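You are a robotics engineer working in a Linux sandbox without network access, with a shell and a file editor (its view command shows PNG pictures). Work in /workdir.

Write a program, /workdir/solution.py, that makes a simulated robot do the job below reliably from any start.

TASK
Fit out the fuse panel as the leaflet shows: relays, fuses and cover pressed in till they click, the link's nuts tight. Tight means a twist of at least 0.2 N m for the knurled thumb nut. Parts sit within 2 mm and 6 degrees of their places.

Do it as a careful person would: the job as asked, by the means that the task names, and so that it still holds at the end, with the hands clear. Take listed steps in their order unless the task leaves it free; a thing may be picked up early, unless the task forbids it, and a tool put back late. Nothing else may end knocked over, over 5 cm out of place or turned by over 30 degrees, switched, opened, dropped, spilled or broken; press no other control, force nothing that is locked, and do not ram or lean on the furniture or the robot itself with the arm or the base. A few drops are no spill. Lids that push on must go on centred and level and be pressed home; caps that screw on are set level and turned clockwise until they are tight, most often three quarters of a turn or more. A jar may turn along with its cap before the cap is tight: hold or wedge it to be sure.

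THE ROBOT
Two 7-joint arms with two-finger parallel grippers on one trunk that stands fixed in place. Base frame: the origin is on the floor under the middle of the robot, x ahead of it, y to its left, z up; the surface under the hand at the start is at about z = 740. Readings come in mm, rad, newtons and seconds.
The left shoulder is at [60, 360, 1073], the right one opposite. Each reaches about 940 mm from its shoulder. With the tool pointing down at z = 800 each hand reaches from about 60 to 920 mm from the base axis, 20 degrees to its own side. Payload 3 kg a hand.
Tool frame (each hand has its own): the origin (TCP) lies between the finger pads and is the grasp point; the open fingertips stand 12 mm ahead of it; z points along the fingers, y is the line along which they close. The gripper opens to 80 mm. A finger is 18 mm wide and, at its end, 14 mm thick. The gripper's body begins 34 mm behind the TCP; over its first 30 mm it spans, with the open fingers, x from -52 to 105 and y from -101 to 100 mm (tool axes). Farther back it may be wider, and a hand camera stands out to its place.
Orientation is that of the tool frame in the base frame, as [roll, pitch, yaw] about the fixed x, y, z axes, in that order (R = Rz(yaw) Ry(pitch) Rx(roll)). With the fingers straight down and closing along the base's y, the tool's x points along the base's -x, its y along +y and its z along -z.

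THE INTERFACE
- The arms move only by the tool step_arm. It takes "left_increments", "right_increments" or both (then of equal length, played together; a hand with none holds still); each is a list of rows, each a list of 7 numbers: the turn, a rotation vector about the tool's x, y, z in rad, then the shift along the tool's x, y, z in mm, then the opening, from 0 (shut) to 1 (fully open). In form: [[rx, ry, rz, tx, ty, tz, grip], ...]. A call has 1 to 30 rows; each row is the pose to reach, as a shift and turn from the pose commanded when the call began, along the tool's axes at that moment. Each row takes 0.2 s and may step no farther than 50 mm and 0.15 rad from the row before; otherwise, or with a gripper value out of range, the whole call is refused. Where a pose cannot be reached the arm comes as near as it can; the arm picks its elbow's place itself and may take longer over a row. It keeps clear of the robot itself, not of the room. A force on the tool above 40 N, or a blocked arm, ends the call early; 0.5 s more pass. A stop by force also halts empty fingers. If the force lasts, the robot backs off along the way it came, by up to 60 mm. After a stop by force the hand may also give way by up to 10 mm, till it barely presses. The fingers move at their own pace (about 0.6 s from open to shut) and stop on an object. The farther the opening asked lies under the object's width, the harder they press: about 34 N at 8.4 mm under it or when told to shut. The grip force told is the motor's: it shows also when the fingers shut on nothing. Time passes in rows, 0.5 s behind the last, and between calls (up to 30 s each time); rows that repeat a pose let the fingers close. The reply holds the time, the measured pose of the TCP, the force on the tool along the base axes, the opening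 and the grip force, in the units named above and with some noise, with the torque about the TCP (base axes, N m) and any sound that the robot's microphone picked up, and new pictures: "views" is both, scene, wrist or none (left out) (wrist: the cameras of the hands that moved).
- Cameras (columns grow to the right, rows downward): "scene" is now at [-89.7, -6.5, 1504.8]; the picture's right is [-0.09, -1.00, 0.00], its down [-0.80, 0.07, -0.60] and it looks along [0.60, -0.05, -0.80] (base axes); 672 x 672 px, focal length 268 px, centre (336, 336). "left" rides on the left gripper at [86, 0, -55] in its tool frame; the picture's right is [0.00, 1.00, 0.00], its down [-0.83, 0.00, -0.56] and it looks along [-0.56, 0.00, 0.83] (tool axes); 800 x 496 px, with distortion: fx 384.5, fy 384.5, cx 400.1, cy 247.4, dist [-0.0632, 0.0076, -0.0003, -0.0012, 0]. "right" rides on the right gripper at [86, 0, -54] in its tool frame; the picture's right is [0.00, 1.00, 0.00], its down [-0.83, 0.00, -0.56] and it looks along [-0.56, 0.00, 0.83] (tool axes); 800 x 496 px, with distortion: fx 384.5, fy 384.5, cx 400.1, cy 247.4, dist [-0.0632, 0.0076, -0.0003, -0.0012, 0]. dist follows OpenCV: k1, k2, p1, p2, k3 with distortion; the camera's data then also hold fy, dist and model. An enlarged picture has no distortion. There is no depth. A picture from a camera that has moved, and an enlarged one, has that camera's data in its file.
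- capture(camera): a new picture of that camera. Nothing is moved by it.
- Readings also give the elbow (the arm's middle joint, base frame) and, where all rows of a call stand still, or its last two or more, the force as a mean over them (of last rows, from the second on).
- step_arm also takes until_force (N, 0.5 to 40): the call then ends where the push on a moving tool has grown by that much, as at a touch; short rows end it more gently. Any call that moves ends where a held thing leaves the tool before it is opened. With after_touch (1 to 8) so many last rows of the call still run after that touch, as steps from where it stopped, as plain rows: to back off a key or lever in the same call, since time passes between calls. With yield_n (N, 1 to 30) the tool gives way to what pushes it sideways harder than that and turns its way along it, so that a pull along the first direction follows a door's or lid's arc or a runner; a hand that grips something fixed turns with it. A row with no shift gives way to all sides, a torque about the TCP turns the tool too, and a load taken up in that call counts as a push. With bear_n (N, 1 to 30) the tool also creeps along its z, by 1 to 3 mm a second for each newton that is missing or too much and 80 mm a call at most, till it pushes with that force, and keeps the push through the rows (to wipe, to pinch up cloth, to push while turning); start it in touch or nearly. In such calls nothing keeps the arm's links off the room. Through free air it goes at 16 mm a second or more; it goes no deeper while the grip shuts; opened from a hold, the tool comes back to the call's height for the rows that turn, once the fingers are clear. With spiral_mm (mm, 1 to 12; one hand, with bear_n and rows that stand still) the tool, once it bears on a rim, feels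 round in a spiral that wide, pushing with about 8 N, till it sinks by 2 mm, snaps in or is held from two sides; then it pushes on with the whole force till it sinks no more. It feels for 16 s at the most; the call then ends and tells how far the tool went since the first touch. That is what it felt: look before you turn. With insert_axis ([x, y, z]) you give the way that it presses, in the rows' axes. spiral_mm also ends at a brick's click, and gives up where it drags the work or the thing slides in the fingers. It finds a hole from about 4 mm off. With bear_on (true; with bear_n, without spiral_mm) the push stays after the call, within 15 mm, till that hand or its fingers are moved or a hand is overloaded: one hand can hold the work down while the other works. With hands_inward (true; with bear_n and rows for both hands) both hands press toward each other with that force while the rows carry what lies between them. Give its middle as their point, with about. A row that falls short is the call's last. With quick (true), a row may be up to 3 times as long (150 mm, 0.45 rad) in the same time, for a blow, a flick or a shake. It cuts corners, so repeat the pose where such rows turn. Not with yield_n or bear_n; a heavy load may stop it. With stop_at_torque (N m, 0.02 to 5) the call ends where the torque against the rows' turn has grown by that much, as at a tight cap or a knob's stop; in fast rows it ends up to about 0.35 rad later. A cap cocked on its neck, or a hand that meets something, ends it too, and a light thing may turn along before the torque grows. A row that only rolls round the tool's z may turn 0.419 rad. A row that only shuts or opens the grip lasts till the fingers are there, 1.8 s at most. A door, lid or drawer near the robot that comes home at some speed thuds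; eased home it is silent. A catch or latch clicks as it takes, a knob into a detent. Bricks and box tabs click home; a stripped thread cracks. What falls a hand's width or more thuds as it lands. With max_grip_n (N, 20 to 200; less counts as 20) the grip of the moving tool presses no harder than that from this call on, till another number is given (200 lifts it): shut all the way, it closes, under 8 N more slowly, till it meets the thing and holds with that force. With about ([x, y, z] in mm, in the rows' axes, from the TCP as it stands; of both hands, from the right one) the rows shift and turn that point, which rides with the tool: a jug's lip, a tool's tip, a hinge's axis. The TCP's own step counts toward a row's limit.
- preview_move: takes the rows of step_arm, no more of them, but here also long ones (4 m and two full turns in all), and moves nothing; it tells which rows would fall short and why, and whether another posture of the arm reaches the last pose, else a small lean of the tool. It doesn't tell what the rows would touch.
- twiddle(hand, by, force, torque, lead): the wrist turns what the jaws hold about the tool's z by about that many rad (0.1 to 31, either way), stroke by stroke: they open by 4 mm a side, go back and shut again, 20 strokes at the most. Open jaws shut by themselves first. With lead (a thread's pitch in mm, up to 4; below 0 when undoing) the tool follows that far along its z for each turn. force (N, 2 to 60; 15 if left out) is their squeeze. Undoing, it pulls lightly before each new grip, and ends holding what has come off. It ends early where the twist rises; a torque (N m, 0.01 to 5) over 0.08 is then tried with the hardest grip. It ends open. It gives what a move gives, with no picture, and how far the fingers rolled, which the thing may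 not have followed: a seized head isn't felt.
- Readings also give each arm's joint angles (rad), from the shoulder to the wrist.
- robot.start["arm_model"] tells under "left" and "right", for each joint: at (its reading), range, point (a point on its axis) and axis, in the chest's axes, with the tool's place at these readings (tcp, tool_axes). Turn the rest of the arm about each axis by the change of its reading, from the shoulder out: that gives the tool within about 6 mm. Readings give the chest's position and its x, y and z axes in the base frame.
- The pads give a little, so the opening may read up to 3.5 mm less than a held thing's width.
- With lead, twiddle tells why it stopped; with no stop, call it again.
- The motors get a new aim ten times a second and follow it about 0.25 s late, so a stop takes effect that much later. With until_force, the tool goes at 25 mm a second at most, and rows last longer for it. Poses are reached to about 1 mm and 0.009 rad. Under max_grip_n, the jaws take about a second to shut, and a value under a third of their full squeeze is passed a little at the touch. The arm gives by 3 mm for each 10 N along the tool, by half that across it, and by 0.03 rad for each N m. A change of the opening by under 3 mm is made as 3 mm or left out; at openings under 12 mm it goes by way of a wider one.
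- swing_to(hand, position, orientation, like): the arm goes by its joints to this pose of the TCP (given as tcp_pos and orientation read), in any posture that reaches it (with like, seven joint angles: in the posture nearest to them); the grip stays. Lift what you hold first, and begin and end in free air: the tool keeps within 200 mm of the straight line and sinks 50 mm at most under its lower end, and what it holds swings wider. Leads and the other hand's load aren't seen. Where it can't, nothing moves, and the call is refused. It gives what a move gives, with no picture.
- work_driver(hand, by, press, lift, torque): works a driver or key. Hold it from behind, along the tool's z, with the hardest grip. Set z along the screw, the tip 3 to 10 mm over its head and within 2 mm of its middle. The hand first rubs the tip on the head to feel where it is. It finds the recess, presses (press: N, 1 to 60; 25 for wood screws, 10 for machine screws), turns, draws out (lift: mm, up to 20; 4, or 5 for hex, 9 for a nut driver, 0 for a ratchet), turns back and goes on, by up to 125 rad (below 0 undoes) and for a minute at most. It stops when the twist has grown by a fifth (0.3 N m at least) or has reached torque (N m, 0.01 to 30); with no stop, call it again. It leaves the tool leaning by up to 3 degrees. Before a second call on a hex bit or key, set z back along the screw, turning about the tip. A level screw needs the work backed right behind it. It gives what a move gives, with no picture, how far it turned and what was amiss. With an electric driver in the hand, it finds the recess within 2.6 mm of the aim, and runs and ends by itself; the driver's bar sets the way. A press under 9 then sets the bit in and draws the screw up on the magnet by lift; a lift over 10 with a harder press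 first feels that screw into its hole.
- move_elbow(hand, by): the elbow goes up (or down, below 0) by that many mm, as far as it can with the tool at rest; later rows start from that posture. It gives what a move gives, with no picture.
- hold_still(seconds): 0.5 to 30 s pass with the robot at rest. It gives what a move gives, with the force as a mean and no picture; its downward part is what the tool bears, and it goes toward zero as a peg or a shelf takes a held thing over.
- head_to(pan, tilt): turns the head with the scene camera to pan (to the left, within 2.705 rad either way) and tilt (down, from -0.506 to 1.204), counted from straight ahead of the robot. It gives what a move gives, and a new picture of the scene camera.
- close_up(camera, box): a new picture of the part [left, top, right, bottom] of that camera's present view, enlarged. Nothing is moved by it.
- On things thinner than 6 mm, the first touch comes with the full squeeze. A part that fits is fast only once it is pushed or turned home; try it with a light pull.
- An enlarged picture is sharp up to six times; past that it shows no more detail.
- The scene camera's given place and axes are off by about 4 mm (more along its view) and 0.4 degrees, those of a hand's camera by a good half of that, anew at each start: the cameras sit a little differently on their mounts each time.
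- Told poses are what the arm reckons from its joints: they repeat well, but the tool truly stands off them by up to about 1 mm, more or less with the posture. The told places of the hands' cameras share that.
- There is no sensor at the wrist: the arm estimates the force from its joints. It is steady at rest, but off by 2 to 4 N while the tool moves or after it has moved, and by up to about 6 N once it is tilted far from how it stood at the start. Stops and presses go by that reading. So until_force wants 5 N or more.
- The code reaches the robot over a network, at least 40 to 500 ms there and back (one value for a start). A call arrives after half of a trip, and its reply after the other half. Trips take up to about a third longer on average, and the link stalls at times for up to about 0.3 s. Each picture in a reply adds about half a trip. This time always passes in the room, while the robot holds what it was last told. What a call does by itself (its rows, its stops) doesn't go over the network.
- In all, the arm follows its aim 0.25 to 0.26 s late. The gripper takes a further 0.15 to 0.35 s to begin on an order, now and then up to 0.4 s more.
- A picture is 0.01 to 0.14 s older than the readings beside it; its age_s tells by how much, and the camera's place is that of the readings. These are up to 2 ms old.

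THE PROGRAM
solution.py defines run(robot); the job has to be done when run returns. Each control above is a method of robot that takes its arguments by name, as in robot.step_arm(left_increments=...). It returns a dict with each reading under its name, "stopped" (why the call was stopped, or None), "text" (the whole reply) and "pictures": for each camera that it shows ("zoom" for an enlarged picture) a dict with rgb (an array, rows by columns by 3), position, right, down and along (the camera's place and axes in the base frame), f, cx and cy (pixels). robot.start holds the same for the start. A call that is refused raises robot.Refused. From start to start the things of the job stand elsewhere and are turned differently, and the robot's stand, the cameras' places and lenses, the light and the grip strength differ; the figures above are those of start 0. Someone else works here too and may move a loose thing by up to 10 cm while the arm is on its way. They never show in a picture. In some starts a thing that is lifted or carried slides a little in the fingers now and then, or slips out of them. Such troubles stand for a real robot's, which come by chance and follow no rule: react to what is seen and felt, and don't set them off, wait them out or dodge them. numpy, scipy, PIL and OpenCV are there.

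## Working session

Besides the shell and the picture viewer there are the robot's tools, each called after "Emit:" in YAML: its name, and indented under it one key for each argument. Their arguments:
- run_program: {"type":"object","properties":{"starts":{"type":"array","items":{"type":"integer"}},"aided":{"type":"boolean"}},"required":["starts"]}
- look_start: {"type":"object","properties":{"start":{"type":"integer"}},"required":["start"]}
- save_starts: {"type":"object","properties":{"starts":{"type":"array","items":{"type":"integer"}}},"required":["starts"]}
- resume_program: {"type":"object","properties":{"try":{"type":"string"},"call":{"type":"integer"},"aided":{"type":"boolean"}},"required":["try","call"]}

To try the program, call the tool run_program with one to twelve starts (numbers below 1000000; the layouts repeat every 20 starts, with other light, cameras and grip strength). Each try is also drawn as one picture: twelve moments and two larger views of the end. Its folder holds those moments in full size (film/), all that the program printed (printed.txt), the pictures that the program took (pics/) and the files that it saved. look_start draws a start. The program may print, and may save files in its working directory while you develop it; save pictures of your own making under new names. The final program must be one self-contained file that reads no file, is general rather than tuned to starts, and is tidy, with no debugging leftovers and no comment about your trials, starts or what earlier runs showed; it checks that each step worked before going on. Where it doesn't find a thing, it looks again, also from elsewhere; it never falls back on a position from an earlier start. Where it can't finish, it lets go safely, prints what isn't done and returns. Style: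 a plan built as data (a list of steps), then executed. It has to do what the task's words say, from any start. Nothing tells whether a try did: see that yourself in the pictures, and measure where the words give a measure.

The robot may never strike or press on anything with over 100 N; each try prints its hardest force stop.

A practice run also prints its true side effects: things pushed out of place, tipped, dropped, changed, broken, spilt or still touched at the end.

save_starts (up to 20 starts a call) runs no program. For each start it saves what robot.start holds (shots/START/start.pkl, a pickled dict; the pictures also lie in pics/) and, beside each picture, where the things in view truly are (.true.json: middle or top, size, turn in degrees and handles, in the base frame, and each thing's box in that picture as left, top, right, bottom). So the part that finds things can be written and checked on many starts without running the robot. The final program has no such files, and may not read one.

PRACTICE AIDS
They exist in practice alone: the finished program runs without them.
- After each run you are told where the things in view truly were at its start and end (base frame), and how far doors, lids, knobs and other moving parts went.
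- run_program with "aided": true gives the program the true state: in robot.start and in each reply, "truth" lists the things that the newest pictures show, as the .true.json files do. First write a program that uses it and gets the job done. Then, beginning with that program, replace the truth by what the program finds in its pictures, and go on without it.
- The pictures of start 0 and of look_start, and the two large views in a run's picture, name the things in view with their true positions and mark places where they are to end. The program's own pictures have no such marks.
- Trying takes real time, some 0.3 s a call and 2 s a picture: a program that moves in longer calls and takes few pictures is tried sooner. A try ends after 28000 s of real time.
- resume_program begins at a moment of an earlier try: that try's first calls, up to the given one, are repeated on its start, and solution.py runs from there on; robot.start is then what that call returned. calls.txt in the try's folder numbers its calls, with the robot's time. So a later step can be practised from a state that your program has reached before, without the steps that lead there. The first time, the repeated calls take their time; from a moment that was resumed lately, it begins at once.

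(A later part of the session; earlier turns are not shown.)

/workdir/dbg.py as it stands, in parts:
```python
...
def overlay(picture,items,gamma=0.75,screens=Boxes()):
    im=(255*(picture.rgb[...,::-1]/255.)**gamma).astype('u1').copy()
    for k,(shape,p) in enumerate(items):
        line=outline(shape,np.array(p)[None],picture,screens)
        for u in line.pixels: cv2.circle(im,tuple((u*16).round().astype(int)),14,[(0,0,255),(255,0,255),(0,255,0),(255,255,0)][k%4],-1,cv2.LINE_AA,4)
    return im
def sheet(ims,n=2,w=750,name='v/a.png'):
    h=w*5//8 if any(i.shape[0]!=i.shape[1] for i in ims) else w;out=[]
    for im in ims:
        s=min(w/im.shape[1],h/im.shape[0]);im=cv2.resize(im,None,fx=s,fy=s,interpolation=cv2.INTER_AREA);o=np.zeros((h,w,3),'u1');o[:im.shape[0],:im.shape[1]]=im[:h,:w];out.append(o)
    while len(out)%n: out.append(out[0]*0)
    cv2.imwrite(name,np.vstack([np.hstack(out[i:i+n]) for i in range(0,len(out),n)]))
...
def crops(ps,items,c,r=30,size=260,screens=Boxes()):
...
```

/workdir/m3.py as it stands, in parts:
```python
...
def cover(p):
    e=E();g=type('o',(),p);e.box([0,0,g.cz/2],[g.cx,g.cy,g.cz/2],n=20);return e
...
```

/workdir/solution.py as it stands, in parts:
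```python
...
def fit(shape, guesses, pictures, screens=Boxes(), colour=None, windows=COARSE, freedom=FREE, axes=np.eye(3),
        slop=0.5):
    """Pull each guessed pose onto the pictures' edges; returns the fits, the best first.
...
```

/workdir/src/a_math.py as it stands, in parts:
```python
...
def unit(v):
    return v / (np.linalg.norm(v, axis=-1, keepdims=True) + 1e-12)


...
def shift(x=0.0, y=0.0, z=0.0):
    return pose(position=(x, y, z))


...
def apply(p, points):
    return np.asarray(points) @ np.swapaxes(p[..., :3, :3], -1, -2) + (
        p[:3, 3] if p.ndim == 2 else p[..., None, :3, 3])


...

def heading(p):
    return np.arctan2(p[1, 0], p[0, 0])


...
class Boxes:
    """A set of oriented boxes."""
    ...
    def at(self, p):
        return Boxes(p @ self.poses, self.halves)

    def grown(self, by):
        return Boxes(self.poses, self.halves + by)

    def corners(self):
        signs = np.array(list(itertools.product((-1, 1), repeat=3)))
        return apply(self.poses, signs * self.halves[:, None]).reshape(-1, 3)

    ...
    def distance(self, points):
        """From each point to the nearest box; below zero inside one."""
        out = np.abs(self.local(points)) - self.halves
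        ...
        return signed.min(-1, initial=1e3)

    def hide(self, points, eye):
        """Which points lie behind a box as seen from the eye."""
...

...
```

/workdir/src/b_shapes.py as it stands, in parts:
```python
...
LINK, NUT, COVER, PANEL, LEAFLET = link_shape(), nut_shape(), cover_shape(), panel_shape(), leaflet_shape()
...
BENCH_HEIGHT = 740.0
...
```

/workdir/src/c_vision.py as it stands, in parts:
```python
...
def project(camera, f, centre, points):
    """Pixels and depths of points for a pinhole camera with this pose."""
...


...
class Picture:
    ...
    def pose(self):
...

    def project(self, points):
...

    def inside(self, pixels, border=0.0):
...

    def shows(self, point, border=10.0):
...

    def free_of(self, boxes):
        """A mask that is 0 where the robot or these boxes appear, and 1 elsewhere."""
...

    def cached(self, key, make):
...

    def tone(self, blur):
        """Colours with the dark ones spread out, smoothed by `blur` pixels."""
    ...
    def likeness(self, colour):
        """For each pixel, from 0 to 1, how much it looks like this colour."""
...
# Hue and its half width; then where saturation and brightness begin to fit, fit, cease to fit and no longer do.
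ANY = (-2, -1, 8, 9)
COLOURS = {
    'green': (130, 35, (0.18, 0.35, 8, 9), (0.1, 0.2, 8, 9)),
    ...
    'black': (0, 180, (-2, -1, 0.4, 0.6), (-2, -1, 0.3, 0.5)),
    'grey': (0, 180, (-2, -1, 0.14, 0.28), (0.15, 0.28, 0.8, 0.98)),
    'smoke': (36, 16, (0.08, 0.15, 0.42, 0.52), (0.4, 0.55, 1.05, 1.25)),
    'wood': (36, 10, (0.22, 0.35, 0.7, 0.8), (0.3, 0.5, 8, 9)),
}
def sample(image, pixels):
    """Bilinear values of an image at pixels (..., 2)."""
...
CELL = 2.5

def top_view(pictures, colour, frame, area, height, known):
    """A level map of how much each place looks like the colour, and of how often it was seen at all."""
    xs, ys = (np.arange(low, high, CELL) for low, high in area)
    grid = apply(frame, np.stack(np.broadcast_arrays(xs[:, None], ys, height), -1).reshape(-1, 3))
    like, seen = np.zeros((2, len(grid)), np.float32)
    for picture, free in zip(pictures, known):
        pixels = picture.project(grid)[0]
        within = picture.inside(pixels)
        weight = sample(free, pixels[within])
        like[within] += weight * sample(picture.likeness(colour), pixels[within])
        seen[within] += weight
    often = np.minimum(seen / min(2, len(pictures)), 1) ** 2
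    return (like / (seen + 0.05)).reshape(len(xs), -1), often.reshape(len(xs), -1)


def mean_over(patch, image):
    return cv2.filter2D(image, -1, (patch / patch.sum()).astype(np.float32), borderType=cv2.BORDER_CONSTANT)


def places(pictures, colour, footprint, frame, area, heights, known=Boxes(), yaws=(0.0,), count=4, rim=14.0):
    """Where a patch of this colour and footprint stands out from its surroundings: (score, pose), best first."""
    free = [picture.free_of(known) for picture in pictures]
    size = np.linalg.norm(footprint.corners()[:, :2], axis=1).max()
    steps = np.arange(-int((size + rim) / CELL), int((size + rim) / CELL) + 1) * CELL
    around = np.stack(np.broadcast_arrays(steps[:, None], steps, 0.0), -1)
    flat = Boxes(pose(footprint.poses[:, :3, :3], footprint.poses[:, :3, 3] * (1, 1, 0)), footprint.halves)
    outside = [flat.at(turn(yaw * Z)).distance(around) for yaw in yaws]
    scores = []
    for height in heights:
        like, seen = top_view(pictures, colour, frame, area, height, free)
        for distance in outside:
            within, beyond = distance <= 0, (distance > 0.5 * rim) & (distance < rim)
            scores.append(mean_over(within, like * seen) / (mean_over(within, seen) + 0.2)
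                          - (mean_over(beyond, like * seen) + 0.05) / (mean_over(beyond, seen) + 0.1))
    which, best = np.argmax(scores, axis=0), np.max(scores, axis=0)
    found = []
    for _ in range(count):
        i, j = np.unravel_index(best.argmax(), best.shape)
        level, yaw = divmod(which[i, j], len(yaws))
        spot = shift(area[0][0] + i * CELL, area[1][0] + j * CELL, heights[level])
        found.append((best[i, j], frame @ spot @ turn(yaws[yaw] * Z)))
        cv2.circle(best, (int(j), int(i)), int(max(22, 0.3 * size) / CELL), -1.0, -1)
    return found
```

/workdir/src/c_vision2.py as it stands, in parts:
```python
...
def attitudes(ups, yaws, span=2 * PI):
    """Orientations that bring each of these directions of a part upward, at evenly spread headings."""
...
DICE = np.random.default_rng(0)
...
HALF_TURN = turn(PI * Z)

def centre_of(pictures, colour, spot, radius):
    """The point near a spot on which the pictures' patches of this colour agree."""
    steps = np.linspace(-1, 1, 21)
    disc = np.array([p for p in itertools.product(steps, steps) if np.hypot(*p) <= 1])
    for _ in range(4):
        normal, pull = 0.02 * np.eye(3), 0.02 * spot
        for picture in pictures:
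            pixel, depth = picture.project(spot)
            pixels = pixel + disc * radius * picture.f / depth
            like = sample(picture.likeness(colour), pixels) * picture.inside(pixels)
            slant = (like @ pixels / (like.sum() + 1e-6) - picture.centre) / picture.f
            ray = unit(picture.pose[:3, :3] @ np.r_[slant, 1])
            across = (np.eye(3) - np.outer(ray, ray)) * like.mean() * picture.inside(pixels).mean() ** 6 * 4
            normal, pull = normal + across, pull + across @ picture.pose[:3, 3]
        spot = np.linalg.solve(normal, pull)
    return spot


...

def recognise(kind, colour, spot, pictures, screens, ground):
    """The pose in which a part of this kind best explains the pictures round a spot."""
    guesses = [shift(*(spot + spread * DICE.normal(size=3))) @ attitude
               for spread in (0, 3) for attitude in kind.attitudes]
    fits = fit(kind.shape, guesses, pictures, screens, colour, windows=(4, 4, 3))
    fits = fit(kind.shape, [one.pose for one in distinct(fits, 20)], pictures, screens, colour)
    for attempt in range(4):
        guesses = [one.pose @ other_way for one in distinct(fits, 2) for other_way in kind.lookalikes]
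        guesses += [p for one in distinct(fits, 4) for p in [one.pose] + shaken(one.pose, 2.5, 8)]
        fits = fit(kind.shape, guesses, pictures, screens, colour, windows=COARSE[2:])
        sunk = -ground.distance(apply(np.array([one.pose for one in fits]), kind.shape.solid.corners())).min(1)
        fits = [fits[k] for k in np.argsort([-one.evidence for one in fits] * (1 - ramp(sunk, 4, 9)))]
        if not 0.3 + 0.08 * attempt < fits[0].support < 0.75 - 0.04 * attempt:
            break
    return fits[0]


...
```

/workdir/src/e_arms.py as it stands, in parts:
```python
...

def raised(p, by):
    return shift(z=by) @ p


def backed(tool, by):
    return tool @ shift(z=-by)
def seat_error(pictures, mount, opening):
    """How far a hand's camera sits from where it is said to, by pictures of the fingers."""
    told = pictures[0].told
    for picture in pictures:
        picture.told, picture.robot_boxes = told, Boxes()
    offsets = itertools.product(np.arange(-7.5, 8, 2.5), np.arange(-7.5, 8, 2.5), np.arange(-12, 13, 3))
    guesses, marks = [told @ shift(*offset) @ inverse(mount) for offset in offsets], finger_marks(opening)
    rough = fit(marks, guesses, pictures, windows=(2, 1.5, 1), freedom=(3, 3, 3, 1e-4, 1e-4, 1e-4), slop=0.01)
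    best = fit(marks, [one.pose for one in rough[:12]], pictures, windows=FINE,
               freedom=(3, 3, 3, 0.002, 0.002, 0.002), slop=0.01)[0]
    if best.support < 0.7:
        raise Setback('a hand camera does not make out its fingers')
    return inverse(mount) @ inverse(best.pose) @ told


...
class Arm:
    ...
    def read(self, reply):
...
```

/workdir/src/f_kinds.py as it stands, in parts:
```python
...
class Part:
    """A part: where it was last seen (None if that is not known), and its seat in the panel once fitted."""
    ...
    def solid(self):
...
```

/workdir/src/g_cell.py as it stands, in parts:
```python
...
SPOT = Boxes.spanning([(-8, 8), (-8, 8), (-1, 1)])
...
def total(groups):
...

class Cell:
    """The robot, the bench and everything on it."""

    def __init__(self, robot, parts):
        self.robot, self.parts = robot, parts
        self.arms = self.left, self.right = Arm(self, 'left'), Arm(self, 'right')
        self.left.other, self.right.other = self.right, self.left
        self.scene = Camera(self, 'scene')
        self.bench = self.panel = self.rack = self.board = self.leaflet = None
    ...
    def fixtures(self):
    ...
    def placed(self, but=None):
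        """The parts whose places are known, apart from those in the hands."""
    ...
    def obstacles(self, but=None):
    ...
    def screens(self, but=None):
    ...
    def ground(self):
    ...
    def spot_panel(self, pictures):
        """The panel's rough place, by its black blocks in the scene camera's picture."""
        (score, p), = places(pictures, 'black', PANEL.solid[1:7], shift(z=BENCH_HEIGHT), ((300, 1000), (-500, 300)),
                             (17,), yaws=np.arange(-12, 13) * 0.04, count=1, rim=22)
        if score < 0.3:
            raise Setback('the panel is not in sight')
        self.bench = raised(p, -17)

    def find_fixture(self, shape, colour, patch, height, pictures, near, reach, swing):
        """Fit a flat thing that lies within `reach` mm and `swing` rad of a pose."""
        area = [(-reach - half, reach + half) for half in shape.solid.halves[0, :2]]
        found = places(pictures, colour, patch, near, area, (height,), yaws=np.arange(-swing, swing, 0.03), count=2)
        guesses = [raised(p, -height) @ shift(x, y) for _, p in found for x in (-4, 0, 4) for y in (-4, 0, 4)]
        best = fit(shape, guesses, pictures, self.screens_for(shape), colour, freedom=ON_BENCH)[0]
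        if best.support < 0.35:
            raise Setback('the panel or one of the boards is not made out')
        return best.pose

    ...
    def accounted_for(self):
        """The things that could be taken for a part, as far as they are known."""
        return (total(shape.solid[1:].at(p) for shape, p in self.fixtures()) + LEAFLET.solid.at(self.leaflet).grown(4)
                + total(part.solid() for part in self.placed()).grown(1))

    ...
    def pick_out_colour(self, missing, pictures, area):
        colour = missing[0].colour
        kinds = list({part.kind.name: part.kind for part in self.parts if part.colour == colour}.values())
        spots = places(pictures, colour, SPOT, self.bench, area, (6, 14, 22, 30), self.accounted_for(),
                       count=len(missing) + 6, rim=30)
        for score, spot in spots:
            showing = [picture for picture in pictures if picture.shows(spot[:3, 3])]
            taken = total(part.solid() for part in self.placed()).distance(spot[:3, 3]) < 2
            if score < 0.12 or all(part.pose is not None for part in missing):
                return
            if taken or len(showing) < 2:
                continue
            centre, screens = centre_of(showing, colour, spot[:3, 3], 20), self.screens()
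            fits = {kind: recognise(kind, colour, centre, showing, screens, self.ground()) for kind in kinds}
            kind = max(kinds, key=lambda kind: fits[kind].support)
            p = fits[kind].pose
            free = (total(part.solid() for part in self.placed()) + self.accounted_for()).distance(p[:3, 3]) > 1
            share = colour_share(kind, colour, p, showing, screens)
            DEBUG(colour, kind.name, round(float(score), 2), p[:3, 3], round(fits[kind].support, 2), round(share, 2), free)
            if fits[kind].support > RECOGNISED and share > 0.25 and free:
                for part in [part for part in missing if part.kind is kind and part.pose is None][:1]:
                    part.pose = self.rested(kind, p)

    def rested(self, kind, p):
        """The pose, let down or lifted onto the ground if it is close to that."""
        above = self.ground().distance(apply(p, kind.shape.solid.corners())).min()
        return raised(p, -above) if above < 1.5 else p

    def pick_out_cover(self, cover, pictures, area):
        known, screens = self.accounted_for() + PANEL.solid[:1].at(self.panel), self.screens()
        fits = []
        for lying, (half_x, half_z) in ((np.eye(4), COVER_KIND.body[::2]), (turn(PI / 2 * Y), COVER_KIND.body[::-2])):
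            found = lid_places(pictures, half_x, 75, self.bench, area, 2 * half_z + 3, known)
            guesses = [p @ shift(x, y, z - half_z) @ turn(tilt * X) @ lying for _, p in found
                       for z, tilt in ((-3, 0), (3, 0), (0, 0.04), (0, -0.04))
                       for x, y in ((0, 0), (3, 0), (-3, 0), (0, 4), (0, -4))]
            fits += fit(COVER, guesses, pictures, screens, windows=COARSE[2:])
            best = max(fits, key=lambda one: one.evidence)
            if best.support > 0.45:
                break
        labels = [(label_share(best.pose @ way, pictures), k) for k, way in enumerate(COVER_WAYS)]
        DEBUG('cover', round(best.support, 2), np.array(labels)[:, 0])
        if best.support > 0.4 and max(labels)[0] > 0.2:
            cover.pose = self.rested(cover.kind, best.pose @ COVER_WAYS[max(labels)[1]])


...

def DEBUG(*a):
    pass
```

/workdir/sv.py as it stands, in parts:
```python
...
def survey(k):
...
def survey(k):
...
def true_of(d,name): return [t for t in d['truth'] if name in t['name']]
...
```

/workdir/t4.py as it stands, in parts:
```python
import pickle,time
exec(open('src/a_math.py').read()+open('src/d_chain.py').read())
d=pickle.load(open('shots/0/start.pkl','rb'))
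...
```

```bash
cd /workdir && export OMP_NUM_THREADS=1 OPENBLAS_NUM_THREADS=1 && cat >> sv.py <<'E'
def all_parts():
    return [Part(RELAY_KIND,x) for x in('black','blue','grey')]+[Part(FUSE_KIND,x) for x in('green','yellow','red','yellow','orange','green')]+[Part(LINK_KIND,'red'),Part(NUT_KIND,'black'),Part(NUT_KIND,'black'),Part(COVER_KIND,'clear')]
def world(k):
    c=Cell.__new__(Cell);c.parts=all_parts();W=pickle.load(open(f'/workdir/v/world{k}.pkl','rb'))
    for n in('bench','panel','rack','board','leaflet'): setattr(c,n,W[n])
    for p,q in zip(c.parts,W['parts']): p.pose=q
    return c
E
python - <<'E'
exec(open('sv.py').read())
d=survey(9);c=world(9);T=[t for t in true_of(d,'nut') if t['tilt']>100][0];cen=np.array(T['centre'])
ps=[p for p in d['right']+d['mid'] if p.shows(cen)]
g=[shift(*(cen-1.3*Z))@a@shift(z=6) for a in attitudes([(0.55,0,-1)],24)]
b=fit(NUT,g,ps,c.screens(),'black')[0];print(b.support,b.evidence,b.pose[:3,2:].T,centre_of(ps,'black',cen,20))
ims=crops(ps,[(NUT,b.pose)],cen,28,300)
ims+=[np.zeros((300,300,3),'u1')]*(5-len(ims))
for k in(6,8,1,7,2):
    d=survey(k);c=world(k);cov=c.parts[-1].pose
    ys,zs=np.meshgrid(np.arange(-60,60,.4),np.arange(20,-20,-.4));pts=apply(cov,np.stack([ys*0-22.2,-ys,zs],-1).reshape(-1,3))
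    p=max(d['right'],key=lambda p:-(unit(p.pose[:3,3]-cov[:3,3])@cov[:3,0])*p.shows(apply(cov,(-22,0,0)),60))
    im=sample(p.rgb,p.project(pts)[0]).reshape(ys.shape+(3,))[...,::-1].copy();im[50,::5]=0;im[::5,150]=0
    y=sample(p.likeness('yellow'),p.project(pts)[0]).reshape(ys.shape)>0.3
    print(k,np.percentile(-ys[y],(1,99)),np.percentile(zs[y],(1,99)),unit(p.pose[:3,3]-cov[:3,3])@cov[:3,0])
    ims.append(np.vstack([im,np.repeat(y[...,None]*255,3,2).astype('u1'),im*0]))
sheet(ims,5,300)
E
```

```text
0.6937023423613504 75.36713502317083 [[  -0.      0.48   -0.88]
 [ 737.   -221.51  748.74]] [ 738.15 -219.66  740.41]
6 [-24.   25.2] [-5.2  7.2] -0.7478934191433505
8 [-27.2  21.2] [-4.   6.8] -0.38561088977337904
1 [-25.6  23.6] [-5.2  7.2] -0.7821880171272042
7 [-24.4  25.2] [-4.  8.] -0.6548034628428742Traceback (most recent call last):
  File "<stdin>", line 14, in <module>
    return _quantile_unchecked(
        a, q, axis, out, overwrite_input, method, keepdims, weights)
    return _ureduce(a,
                    func=_quantile_ureduce_func,
    ...<5 lines>...
                    overwrite_input=overwrite_input,
                    method=method)
    r = func(a, **kwargs)
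    result = _quantile(arr,
                       quantiles=q,
    ...<2 lines>...
                       out=out,
                       weights=wgt)
    slices_having_nans = np.isnan(arr[-1, ...])
                                  ~~~^^^^^^^^^
IndexError: index -1 is out of bounds for axis 0 with size 0
```

View /workdir/v/a.png

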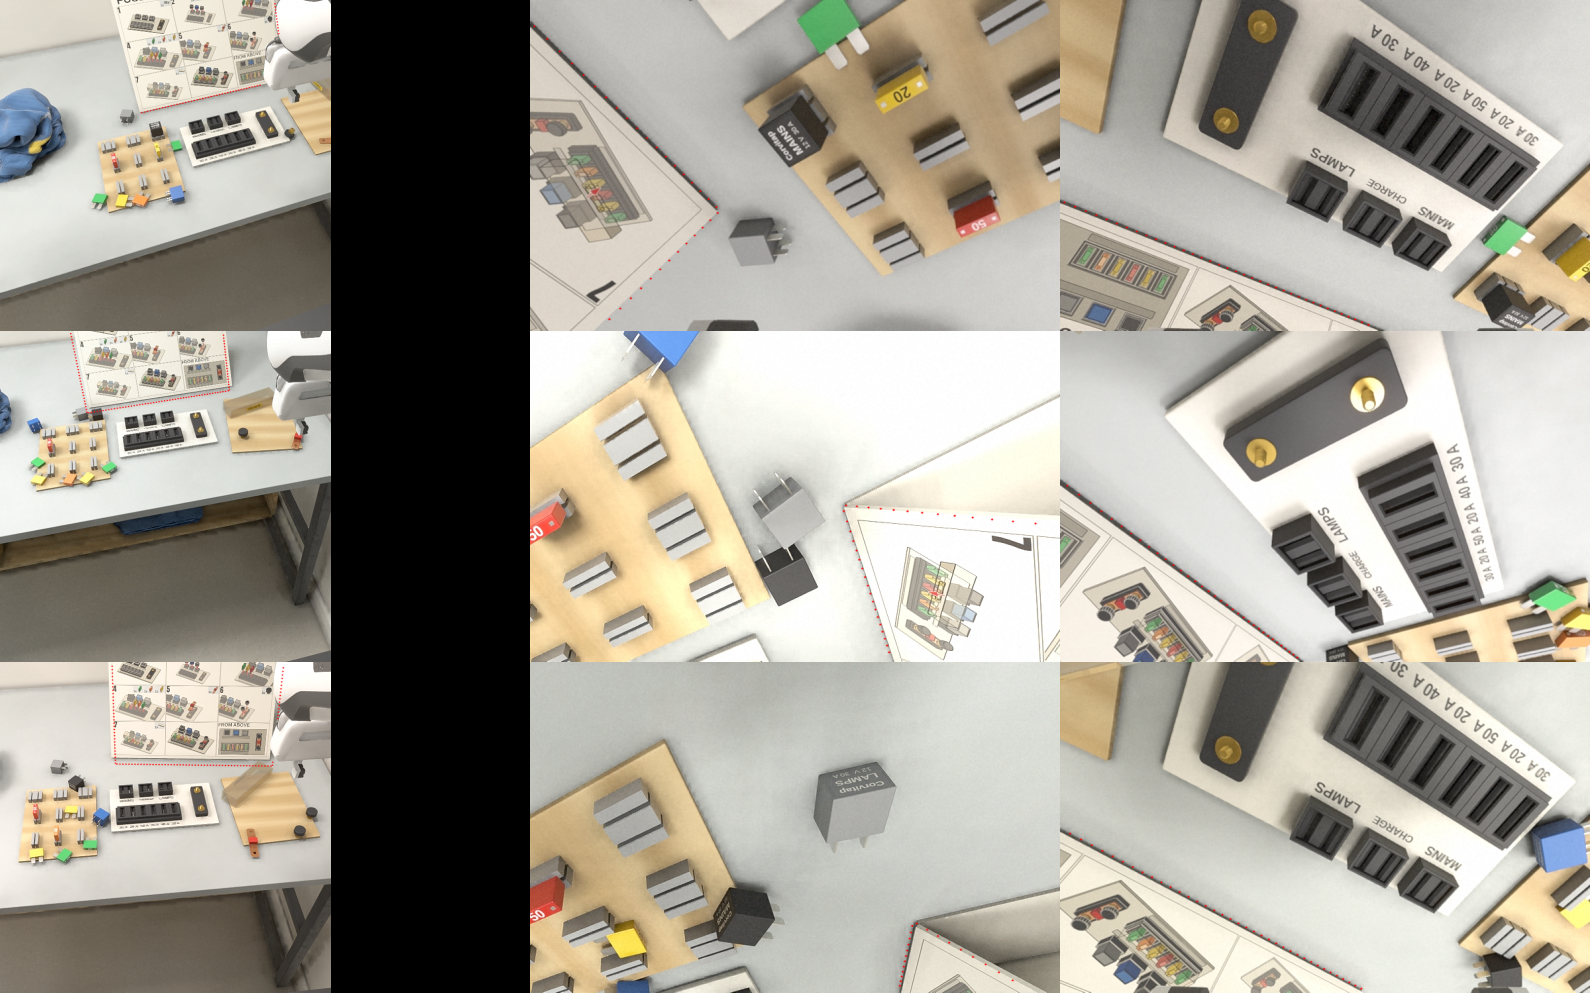

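```bash
cd /workdir && export OMP_NUM_THREADS=1 OPENBLAS_NUM_THREADS=1 && python - <<'E'
exec(open('sv.py').read())
ims=[]
for k,i in((1,1),(2,1),(9,3),(15,3),(5,5)):
    d=survey(k);p=d['left'][i];t=time.time()
    g=p.tone(1.2).mean(2);lap=np.abs(g-cv2.GaussianBlur(g,(0,0),1.5))
    noise=np.median(lap);sharp=(lap>0.003+3*noise).astype('u1')
    sharp=cv2.morphologyEx(sharp,cv2.MORPH_OPEN,np.ones((2,2)))
    r=int(p.f/270*9);K=cv2.getStructuringElement(cv2.MORPH_ELLIPSE,(2*r+1,)*2)
    cl=cv2.morphologyEx(sharp,cv2.MORPH_CLOSE,K);print(noise,r,time.time()-t)
    f=lambda x:cv2.cvtColor((x*255).astype('u1'),cv2.COLOR_GRAY2BGR)
    ims+=[overlay(p,[]),f(sharp),f(cl),f(cl*p.likeness('grey'))]
sheet(ims,4,400)
E
```

```text
0.00077059865 30 0.04216480255126953
0.0012547076 23 0.030654191970825195
0.0006573796 20 0.024827241897583008
0.0007555187 20 0.034236907958984375
0.0006482601 20 0.024814605712890625
```

View /workdir/v/a.png

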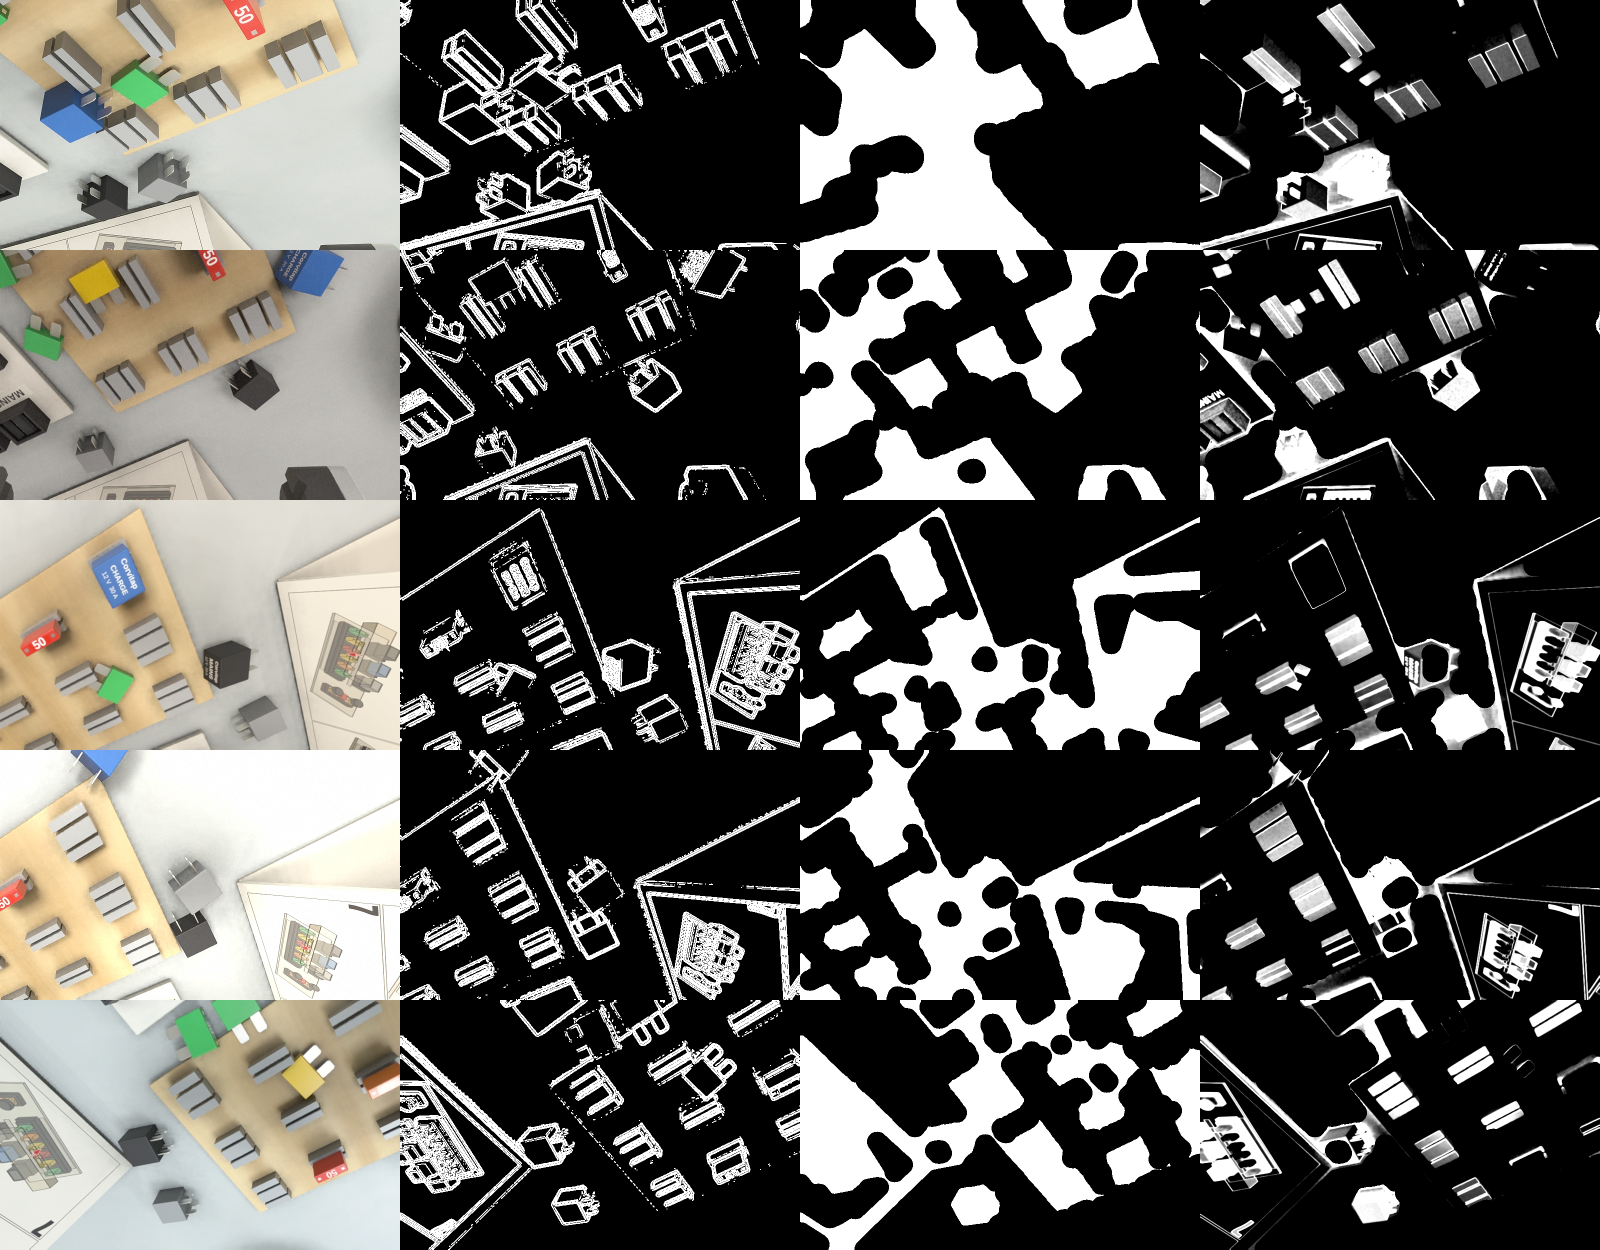

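```bash
cd /workdir && export OMP_NUM_THREADS=1 OPENBLAS_NUM_THREADS=1 && python - <<'E'
s=open('src/c_vision.py').read()
a=s.index("def top_view");b=s.index("def mean_over")
s=s[:a]+'''Patches = namedtuple('Patches', 'picture like free')


def patches(pictures, colour, known=Boxes(), outlined=False):
    """Where the pictures show a colour, known things apart; `outlined` leaves out shadows, which have no sharp rim."""
    found = []
    for picture in pictures:
        like, free = picture.likeness(colour), picture.free_of(known)
        if outlined:
            tone = picture.tone(1.2).mean(2)
            detail = np.abs(tone - cv2.GaussianBlur(tone, (0, 0), 1.5))
            sharp = cv2.erode((detail > 0.003 + 3 * np.median(detail)) * free, np.ones((2, 2)))
            reach = 14 * picture.f / max(100, (picture.pose[2, 3] - BENCH_HEIGHT) / 0.85)
            outside = cv2.distanceTransform((sharp < 0.5).astype(np.uint8), cv2.DIST_L2, 5) > reach
            like = like * (cv2.distanceTransform((~outside).astype(np.uint8), cv2.DIST_L2, 5) > reach)
        found.append(Patches(picture, like.astype(np.float32), free))
    return found


def top_view(views, frame, area, height):
    """A level map of how much each place looks like the patches' colour, and of how well it was seen at all."""
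    xs, ys = (np.arange(low, high, CELL) for low, high in area)
    grid = apply(frame, np.stack(np.broadcast_arrays(xs[:, None], ys, height), -1).reshape(-1, 3))
    like, seen = np.zeros((2, len(grid)), np.float32)
    for view in views:
        pixels = view.picture.project(grid)[0]
        within = view.picture.inside(pixels)
        weight = sample(view.free, pixels[within])
        like[within] += weight * sample(view.like, pixels[within])
        seen[within] += weight
    often = np.minimum(seen / min(2, len(views)), 1) ** 2
    return (like / (seen + 0.05)).reshape(len(xs), -1), often.reshape(len(xs), -1)


'''+s[b:]
s=s.replace('''def places(pictures, colour, footprint, frame, area, heights, known=Boxes(), yaws=(0.0,), count=4, rim=14.0):
    """Where a patch of this colour and footprint stands out from its surroundings: (score, pose), best first."""
    free = [picture.free_of(known) for picture in pictures]
''','''def places(views, footprint, frame, area, heights, yaws=(0.0,), count=4, rim=14.0):
    """Where a patch with this footprint stands out from its surroundings: (score, pose), best first."""
''').replace("top_view(pictures, colour, frame, area, height, free)","top_view(views, frame, area, height)")
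s=s.replace("(0.15, 0.28, 0.8, 0.98)","(0.15, 0.28, 0.88, 1.02)")
s=s.replace("    'smoke': (36, 16, (0.08, 0.15, 0.42, 0.52), (0.4, 0.55, 1.05, 1.25)),\n","").replace("ANY = (-2, -1, 8, 9)\n","")
open('src/c_vision.py','w').write(s)

s=open('src/c_vision2.py').read()
s=s.replace("def centre_of(pictures, colour, spot, radius):","def centre_of(views, spot, radius):").replace("patches of this colour agree","patches agree")
s=s.replace('''        for picture in pictures:
            pixel, depth = picture.project(spot)''','''        for picture, likeness, _ in views:
            pixel, depth = picture.project(spot)''').replace("like = sample(picture.likeness(colour), pixels) * picture.inside(pixels)\n            slant","like = sample(likeness, pixels) * picture.inside(pixels)\n            slant")
s=s.replace('''    guesses = [shift(*(spot + spread * DICE.normal(size=3))) @ attitude
               for spread in (0, 3) for attitude in kind.attitudes]
''','''    guesses = [shift(*spot) @ attitude for attitude in kind.attitudes]
    lifted = [shift(*DICE.normal(0, 2.5, 2), 12) @ p for p in guesses]
    guesses += [raised(p, -above) for p, above in zip(lifted, height_over(ground, kind.shape, np.array(lifted)))]
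''')
s=s.replace("sunk = -ground.distance(apply(np.array([one.pose for one in fits]), kind.shape.solid.corners())).min(1)","sunk = -height_over(ground, kind.shape, np.array([one.pose for one in fits]))")
s=s.replace('''def recognise(''','''def height_over(ground, shape, poses):
    return ground.distance(apply(poses, shape.solid.corners())).min(-1)


def recognise(''')
open('src/c_vision2.py','w').write(s)

s=open('src/e_arms.py').read()
s=s.replace('''def raised(p, by):
    return shift(z=by) @ p


''','')
open('src/e_arms.py','w').write(s)
s=open('src/a_math.py').read()
s=s.replace('''def heading(p):''','''def raised(p, by):
    return shift(z=by) @ p


def heading(p):''')
open('src/a_math.py','w').write(s)

s=open('src/g_cell.py').read()
s=s.replace("""places(pictures, 'black', PANEL.solid[1:7], shift(z=BENCH_HEIGHT), ((300, 1000), (-500, 300)),
                             (17,), yaws""","""places(patches(pictures, 'black'), PANEL.solid[1:7], shift(z=BENCH_HEIGHT),
                             ((300, 1000), (-500, 300)), (17,), yaws""")
s=s.replace("found = places(pictures, colour, patch, near, area, (height,), yaws=np.arange(-swing, swing, 0.03), count=2)","found = places(patches(pictures, colour), patch, near, area, (height,), np.arange(-swing, swing, 0.03), count=2)")
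s=s.replace('''        spots = places(pictures, colour, SPOT, self.bench, area, (6, 14, 22, 30), self.accounted_for(),
                       count=len(missing) + 6, rim=30)
        for score, spot in spots:
            showing = [picture for picture in pictures if picture.shows(spot[:3, 3])]
''','''        views = patches(pictures, colour, self.accounted_for(), outlined=colour in ('black', 'grey'))
        for score, spot in places(views, SPOT, self.bench, area, (6, 14, 22, 30), count=len(missing) + 6, rim=30):
            showing = [picture for picture in pictures if picture.shows(spot[:3, 3])]
''').replace("centre_of(showing, colour, spot[:3, 3], 20)","centre_of([view for view in views if view.picture in showing], spot[:3, 3], 20)")
s=s.replace('''        return (total(shape.solid[1:].at(p) for shape, p in self.fixtures()) + LEAFLET.solid.at(self.leaflet).grown(4)
                + total(part.solid() for part in self.placed()).grown(1))''','''        fixed = total((shape.solid[1:] + rims(shape)).at(p) for shape, p in self.fixtures())
        parts = total(part.solid() for part in self.placed())
        return (fixed + parts).grown(1.5) + LEAFLET.solid.at(self.leaflet).grown(6)''')
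s=s.replace('''class Cell:''','''def rims(shape):
    """Thin boxes along the four sides of a plate."""
    x, y, z = shape.solid.halves[0]
    return Boxes([shift(x, 0, z), shift(-x, 0, z), shift(0, y, z), shift(0, -y, z)], [(0, y, z)] * 2 + [(x, 0, z)] * 2)


class Cell:''')
s=s.replace("free = (total(part.solid() for part in self.placed()) + self.accounted_for()).distance(p[:3, 3]) > 1","free = self.obstacles().distance(p[:3, 3]) > 0")
s=s.replace("above = self.ground().distance(apply(p, kind.shape.solid.corners())).min()","above = height_over(self.ground(), kind.shape, p)")
a=s.index("        labels = [");b=s.index("def DEBUG")
s=s[:a]+'''        DEBUG('cover', round(best.support, 2), [label_share(best.pose @ way, pictures) for way in (np.eye(4), HALF_TURN)])
        if best.support > 0.4:
            p = max((best.pose, best.pose @ HALF_TURN), key=lambda p: label_share(p, pictures))
            cover.pose = self.rested(cover.kind, p)


def label_share(cover, pictures):
    """How yellow the place of the cover's label is, in the picture that shows it best."""
    points = apply(cover, np.array(list(itertools.product([-22.2], np.linspace(-22, 22, 23), np.linspace(-4, 6, 6)))))
    shares = []
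    for picture in pictures:
        pixels = picture.project(points)[0]
        if unit(picture.pose[:3, 3] - points.mean(0)) @ cover[:3, 0] < -0.25 and picture.inside(pixels).mean() > 0.6:
            shares.append((sample(picture.likeness('yellow'), pixels) * picture.inside(pixels)).mean())
    return max(shares, default=0.08)


'''+s[b:]
open('src/g_cell.py','w').write(s)
E
(python t8.py 1 2 3 9 10 11 12 13 > v/o1.txt 2>&1 &  python t8.py 5 14 15 16 17 18 19 > v/o2.txt 2>&1; wait); cat v/o1.txt v/o2.txt | sed 's/np.float..//g'
```

```text
1 leaflet [ 3.71 -0.29] -0.0 7s 1.0 0.7 0.6 0.8 2.1 0.7 1.0 0.9 1.2 2.0 1.7 3.0!black thumb nut 1.0 55s 14 minsup 0.65 cover [((0.8), [(0.66590935), 0.08])]
    yellow fuse 0.44 [554.66 193.65 740.7 ] 0.41 0.52 False
    grey relay 0.69 [794.85 110.69 750.22] 0.55 0.97 True
    black thumb nut 0.55 [ 663.49 -220.75  749.67] 0.66 0.58 True
    black thumb nut 0.52 [ 542.82 -272.09  758.32] 0.65 0.55 True
2 leaflet [ 2.25 -3.15] 0.2 7s 1.1 0.9 1.0 1.4 0.8 1.9 2.5 2.3 0.8 1.8 1.2 2.2 2.0 47s 13 minsup 0.57 cover [((0.7), [(0.0), (0.93236196)])]
3 leaflet [3.7  0.46] -0.0 7s 1.4 0.8 1.0 0.2 0.6 1.5 0.5 1.4 0.5 1.0 0.4 1.5 1.7 47s 14 minsup 0.6 cover [((0.72), [(0.0), 0.08])]
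9 leaflet [1.55 0.19] -0.3 7s 1.4 1.0 MISSING grey relay 0.9 0.7 0.9 1.0 0.7 0.9 2.0 1.6 1.6 0.5 68s 20 minsup 0.59 cover [((0.84), [0.08, (0.0)])]
    yellow fuse 0.17 [649.49 203.22 769.07] 0.66 0.65 True
    grey relay 0.53 [849.19  28.22 751.55] 0.38 0.94 True
    grey relay 0.42 [839.71  21.84 767.57] 0.27 0.89 True
    grey relay 0.34 [751.42 -10.01 753.16] 0.25 0.37 True
    grey relay 0.28 [837.38  27.2  753.6 ] 0.21 0.87 True
    grey relay 0.25 [487.49 254.27 758.43] 0.45 0.74 True
    grey relay 0.25 [662.59   9.59 765.17] 0.32 0.37 True
    grey relay 0.23 [673.14  -8.68 758.57] 0.35 0.43 True
    black thumb nut 0.54 [ 739.36 -220.57  748.46] 0.59 0.62 True
10 leaflet [ 0.71 -1.4 ] -0.1 7s 0.8 0.6 0.5 2.0 2.1 2.2 1.1 1.5 2.3 2.3 1.1 1.6 3.1!clear cover 57s 13 minsup 0.68 cover [((0.77), [0.08, (0.0)])]
11 leaflet [2.69 1.11] -0.1 7s 1.2 2.0 1.7 0.9 1.1 1.7 2.0 0.9 1.0 0.9 1.6 1.7 1.2 61s 15 minsup 0.69 cover [((0.7), [0.08, (0.0)])]
12 leaflet [ 1.68 -1.5 ] 0.5 7s 1.4 1.2 1.5 1.1 0.3 1.1 0.4 0.7 1.1 1.3 1.8 1.4 1.6 55s 14 minsup 0.59 cover [((0.75), [0.08, (0.0)])]
13 leaflet [ 3.53 -2.42] -0.2 7s 0.1 0.5 0.7 0.9 1.5 1.0 0.9 0.8 1.4 0.8 0.3 1.1 2.5!clear cover 67s 13 minsup 0.62 cover [((0.77), [(0.0), 0.08])]
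    green fuse 0.59 [603.56 152.91 748.89] 0.64 0.74 True
    red fuse 0.49 [569.86 202.87 770.02] 0.67 0.85 True
    black relay 0.58 [708.61 125.86 750.75] 0.62 0.82 True
5 leaflet [ 2.96 -1.18] 0.1 7s 1.7 0.7 1.6 2.2 1.0 1.1 0.7 1.0 0.8 1.7 1.7 1.6 1.4 60s 16 minsup 0.57 cover [((0.65), [0.08, (0.0)])]
14 leaflet [-0.53 -9.48] -0.4 7s 1.7 0.9 1.3 0.8 0.2 1.2 0.6 0.8 0.6 0.7 1.1 0.6 1.6 54s 14 minsup 0.66 cover [((0.73), [0.08, (0.0)])]
15 leaflet [ 4.36 -1.17] -0.1 7s 0.7 0.9 0.7 0.6 1.5 1.2 MISSING yellow fuse 0.9 1.3 1.8 1.4 2.1 2.9!clear cover 57s 14 minsup 0.61 cover [((0.83), [(0.33621433), 0.08])]
    yellow fuse 0.16 [666.56 226.08 738.5 ] 0.27 0.19 False
    grey relay 0.63 [899.96 123.11 749.42] 0.61 0.94 True
16 leaflet [ 2.86 -0.92] 0.3 7s 0.8 0.5 1.2 0.9 0.4 0.9 0.4 1.1 1.1 0.9 2.0 1.4 2.0 50s 13 minsup 0.72 cover [((0.79), [0.08, (0.0)])]
17 leaflet [-2.21  1.49] 0.1 7s 1.4 1.9 0.4 1.0 2.2 1.7 0.5 1.9 2.2 0.6 0.9 0.6 1.1 49s 14 minsup 0.56 cover [((0.78), [(0.0), 0.08])]
18 leaflet [ 3.15 -1.05] -0.1 7s 0.9 1.2 0.6 1.6 0.8 1.1 1.9 1.2 1.0 0.8 1.2 0.9 1.3 58s 15 minsup 0.65 cover [((0.61), [(0.0), 0.08])]
19 leaflet [1.9 2. ] 0.4 7s 1.1 0.6 0.7 1.2 1.1 1.2 0.6 1.0 0.5 1.0 2.0 1.2 1.5 59s 13 minsup 0.67 cover [((0.82), [(0.7381496), 0.08])]
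```

```bash
cd /workdir && export OMP_NUM_THREADS=1 OPENBLAS_NUM_THREADS=1 && python - <<'E'
exec(open('sv.py').read())
S={}
for k in range(20):
    d=survey(k);c=world(k)
    for part in c.parts[:12]:
        if part.pose is None: continue
        pts=apply(part.pose,np.array(list(itertools.product((-.6,0,.6),repeat=3)))*part.kind.body)
        for p in d['left']+d['right']+d['mid']:
            u=p.project(pts)[0];ok=p.inside(u)&~(c.screens(part)+p.robot_boxes).hide(pts,p.pose[:3,3])
            if ok.sum()>20:
                h,s,v=(sample(x,u[ok]) for x in p.cached('colours',p.colours))
                S.setdefault(str(part),[]).append([np.median((h+30)%360-30),np.median(s),np.median(v),k])
    for name,pose_,pics in(('wood',c.board,d['right']),):
        pts=apply(pose_,np.c_[DICE.uniform(-100,100,200),DICE.uniform(-80,80,200),np.full(200,6)])
        for p in pics:
            u=p.project(pts)[0];ok=p.inside(u)
            if ok.sum()>20:
                h,s,v=(sample(x,u[ok]) for x in p.cached('colours',p.colours));S.setdefault(name,[]).append([np.median(h),np.median(s),np.median(v),k])
for n,r in S.items():
    r=np.array(r);print(f'{n:18}',len(r),*[np.percentile(r[:,i],(0,3,50,97,100)).round(2 if i else 0) for i in range(3)])
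d=survey(15);ims=[]
for T in true_of(d,'yellow'): ims+=crops(d['left'],[],np.array(T['centre']),30,260)[:3]
d=survey(9);c=world(9)
T=true_of(d,'grey')[0];print(T);ims+=crops(d['left']+d['mid'],[],np.array(T['centre']),35,260)
sheet(ims,6,260)
E
```

```text
black relay        76 [-16. -11.  25. 252. 298.] [0.02 0.03 0.05 0.14 0.24] [0.15 0.15 0.27 0.38 0.41]
blue relay         74 [218. 218. 220. 221. 222.] [0.28 0.5  0.66 0.71 0.72] [0.47 0.51 0.95 1.1  1.13]
grey relay         74 [ -5.   6. 268. 310. 321.] [0.01 0.01 0.02 0.04 0.21] [0.35 0.38 0.74 0.86 0.93]
green fuse         175 [124. 127. 131. 133. 135.] [0.12 0.2  0.64 0.68 0.69] [0.6  0.76 0.93 1.1  1.25]
yellow fuse        155 [ 38.  42.  47.  58. 122.] [0.04 0.29 0.79 0.92 0.94] [0.58 0.88 1.24 1.42 1.44]
red fuse           112 [3. 3. 7. 9. 9.] [0.6  0.61 0.77 0.83 0.84] [0.52 0.54 0.94 1.13 1.16]
orange fuse        60 [19. 20. 23. 31. 32.] [0.14 0.5  0.8  0.9  0.91] [0.65 0.66 1.19 1.36 1.41]
red battery link   76 [2. 2. 3. 4. 4.] [0.57 0.63 0.78 0.83 0.84] [0.67 0.8  1.06 1.13 1.16]
black thumb nut    153 [-19. -10. 219. 314. 322.] [0.02 0.03 0.04 0.62 0.65] [0.2  0.21 0.27 0.41 0.48]
wood               120 [33. 33. 34. 35. 35.] [0.35 0.36 0.4  0.45 0.45] [0.92 0.94 1.01 1.06 1.07]
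{'name': 'grey plug-in relay', 'centre': [846.0, 27.0, 752.0], 'size': [28.0, 24.0, 38.0], 'yaw': 96.0, 'tilt': 90, 'foot_top_z': [740.0, 764.0]}
```

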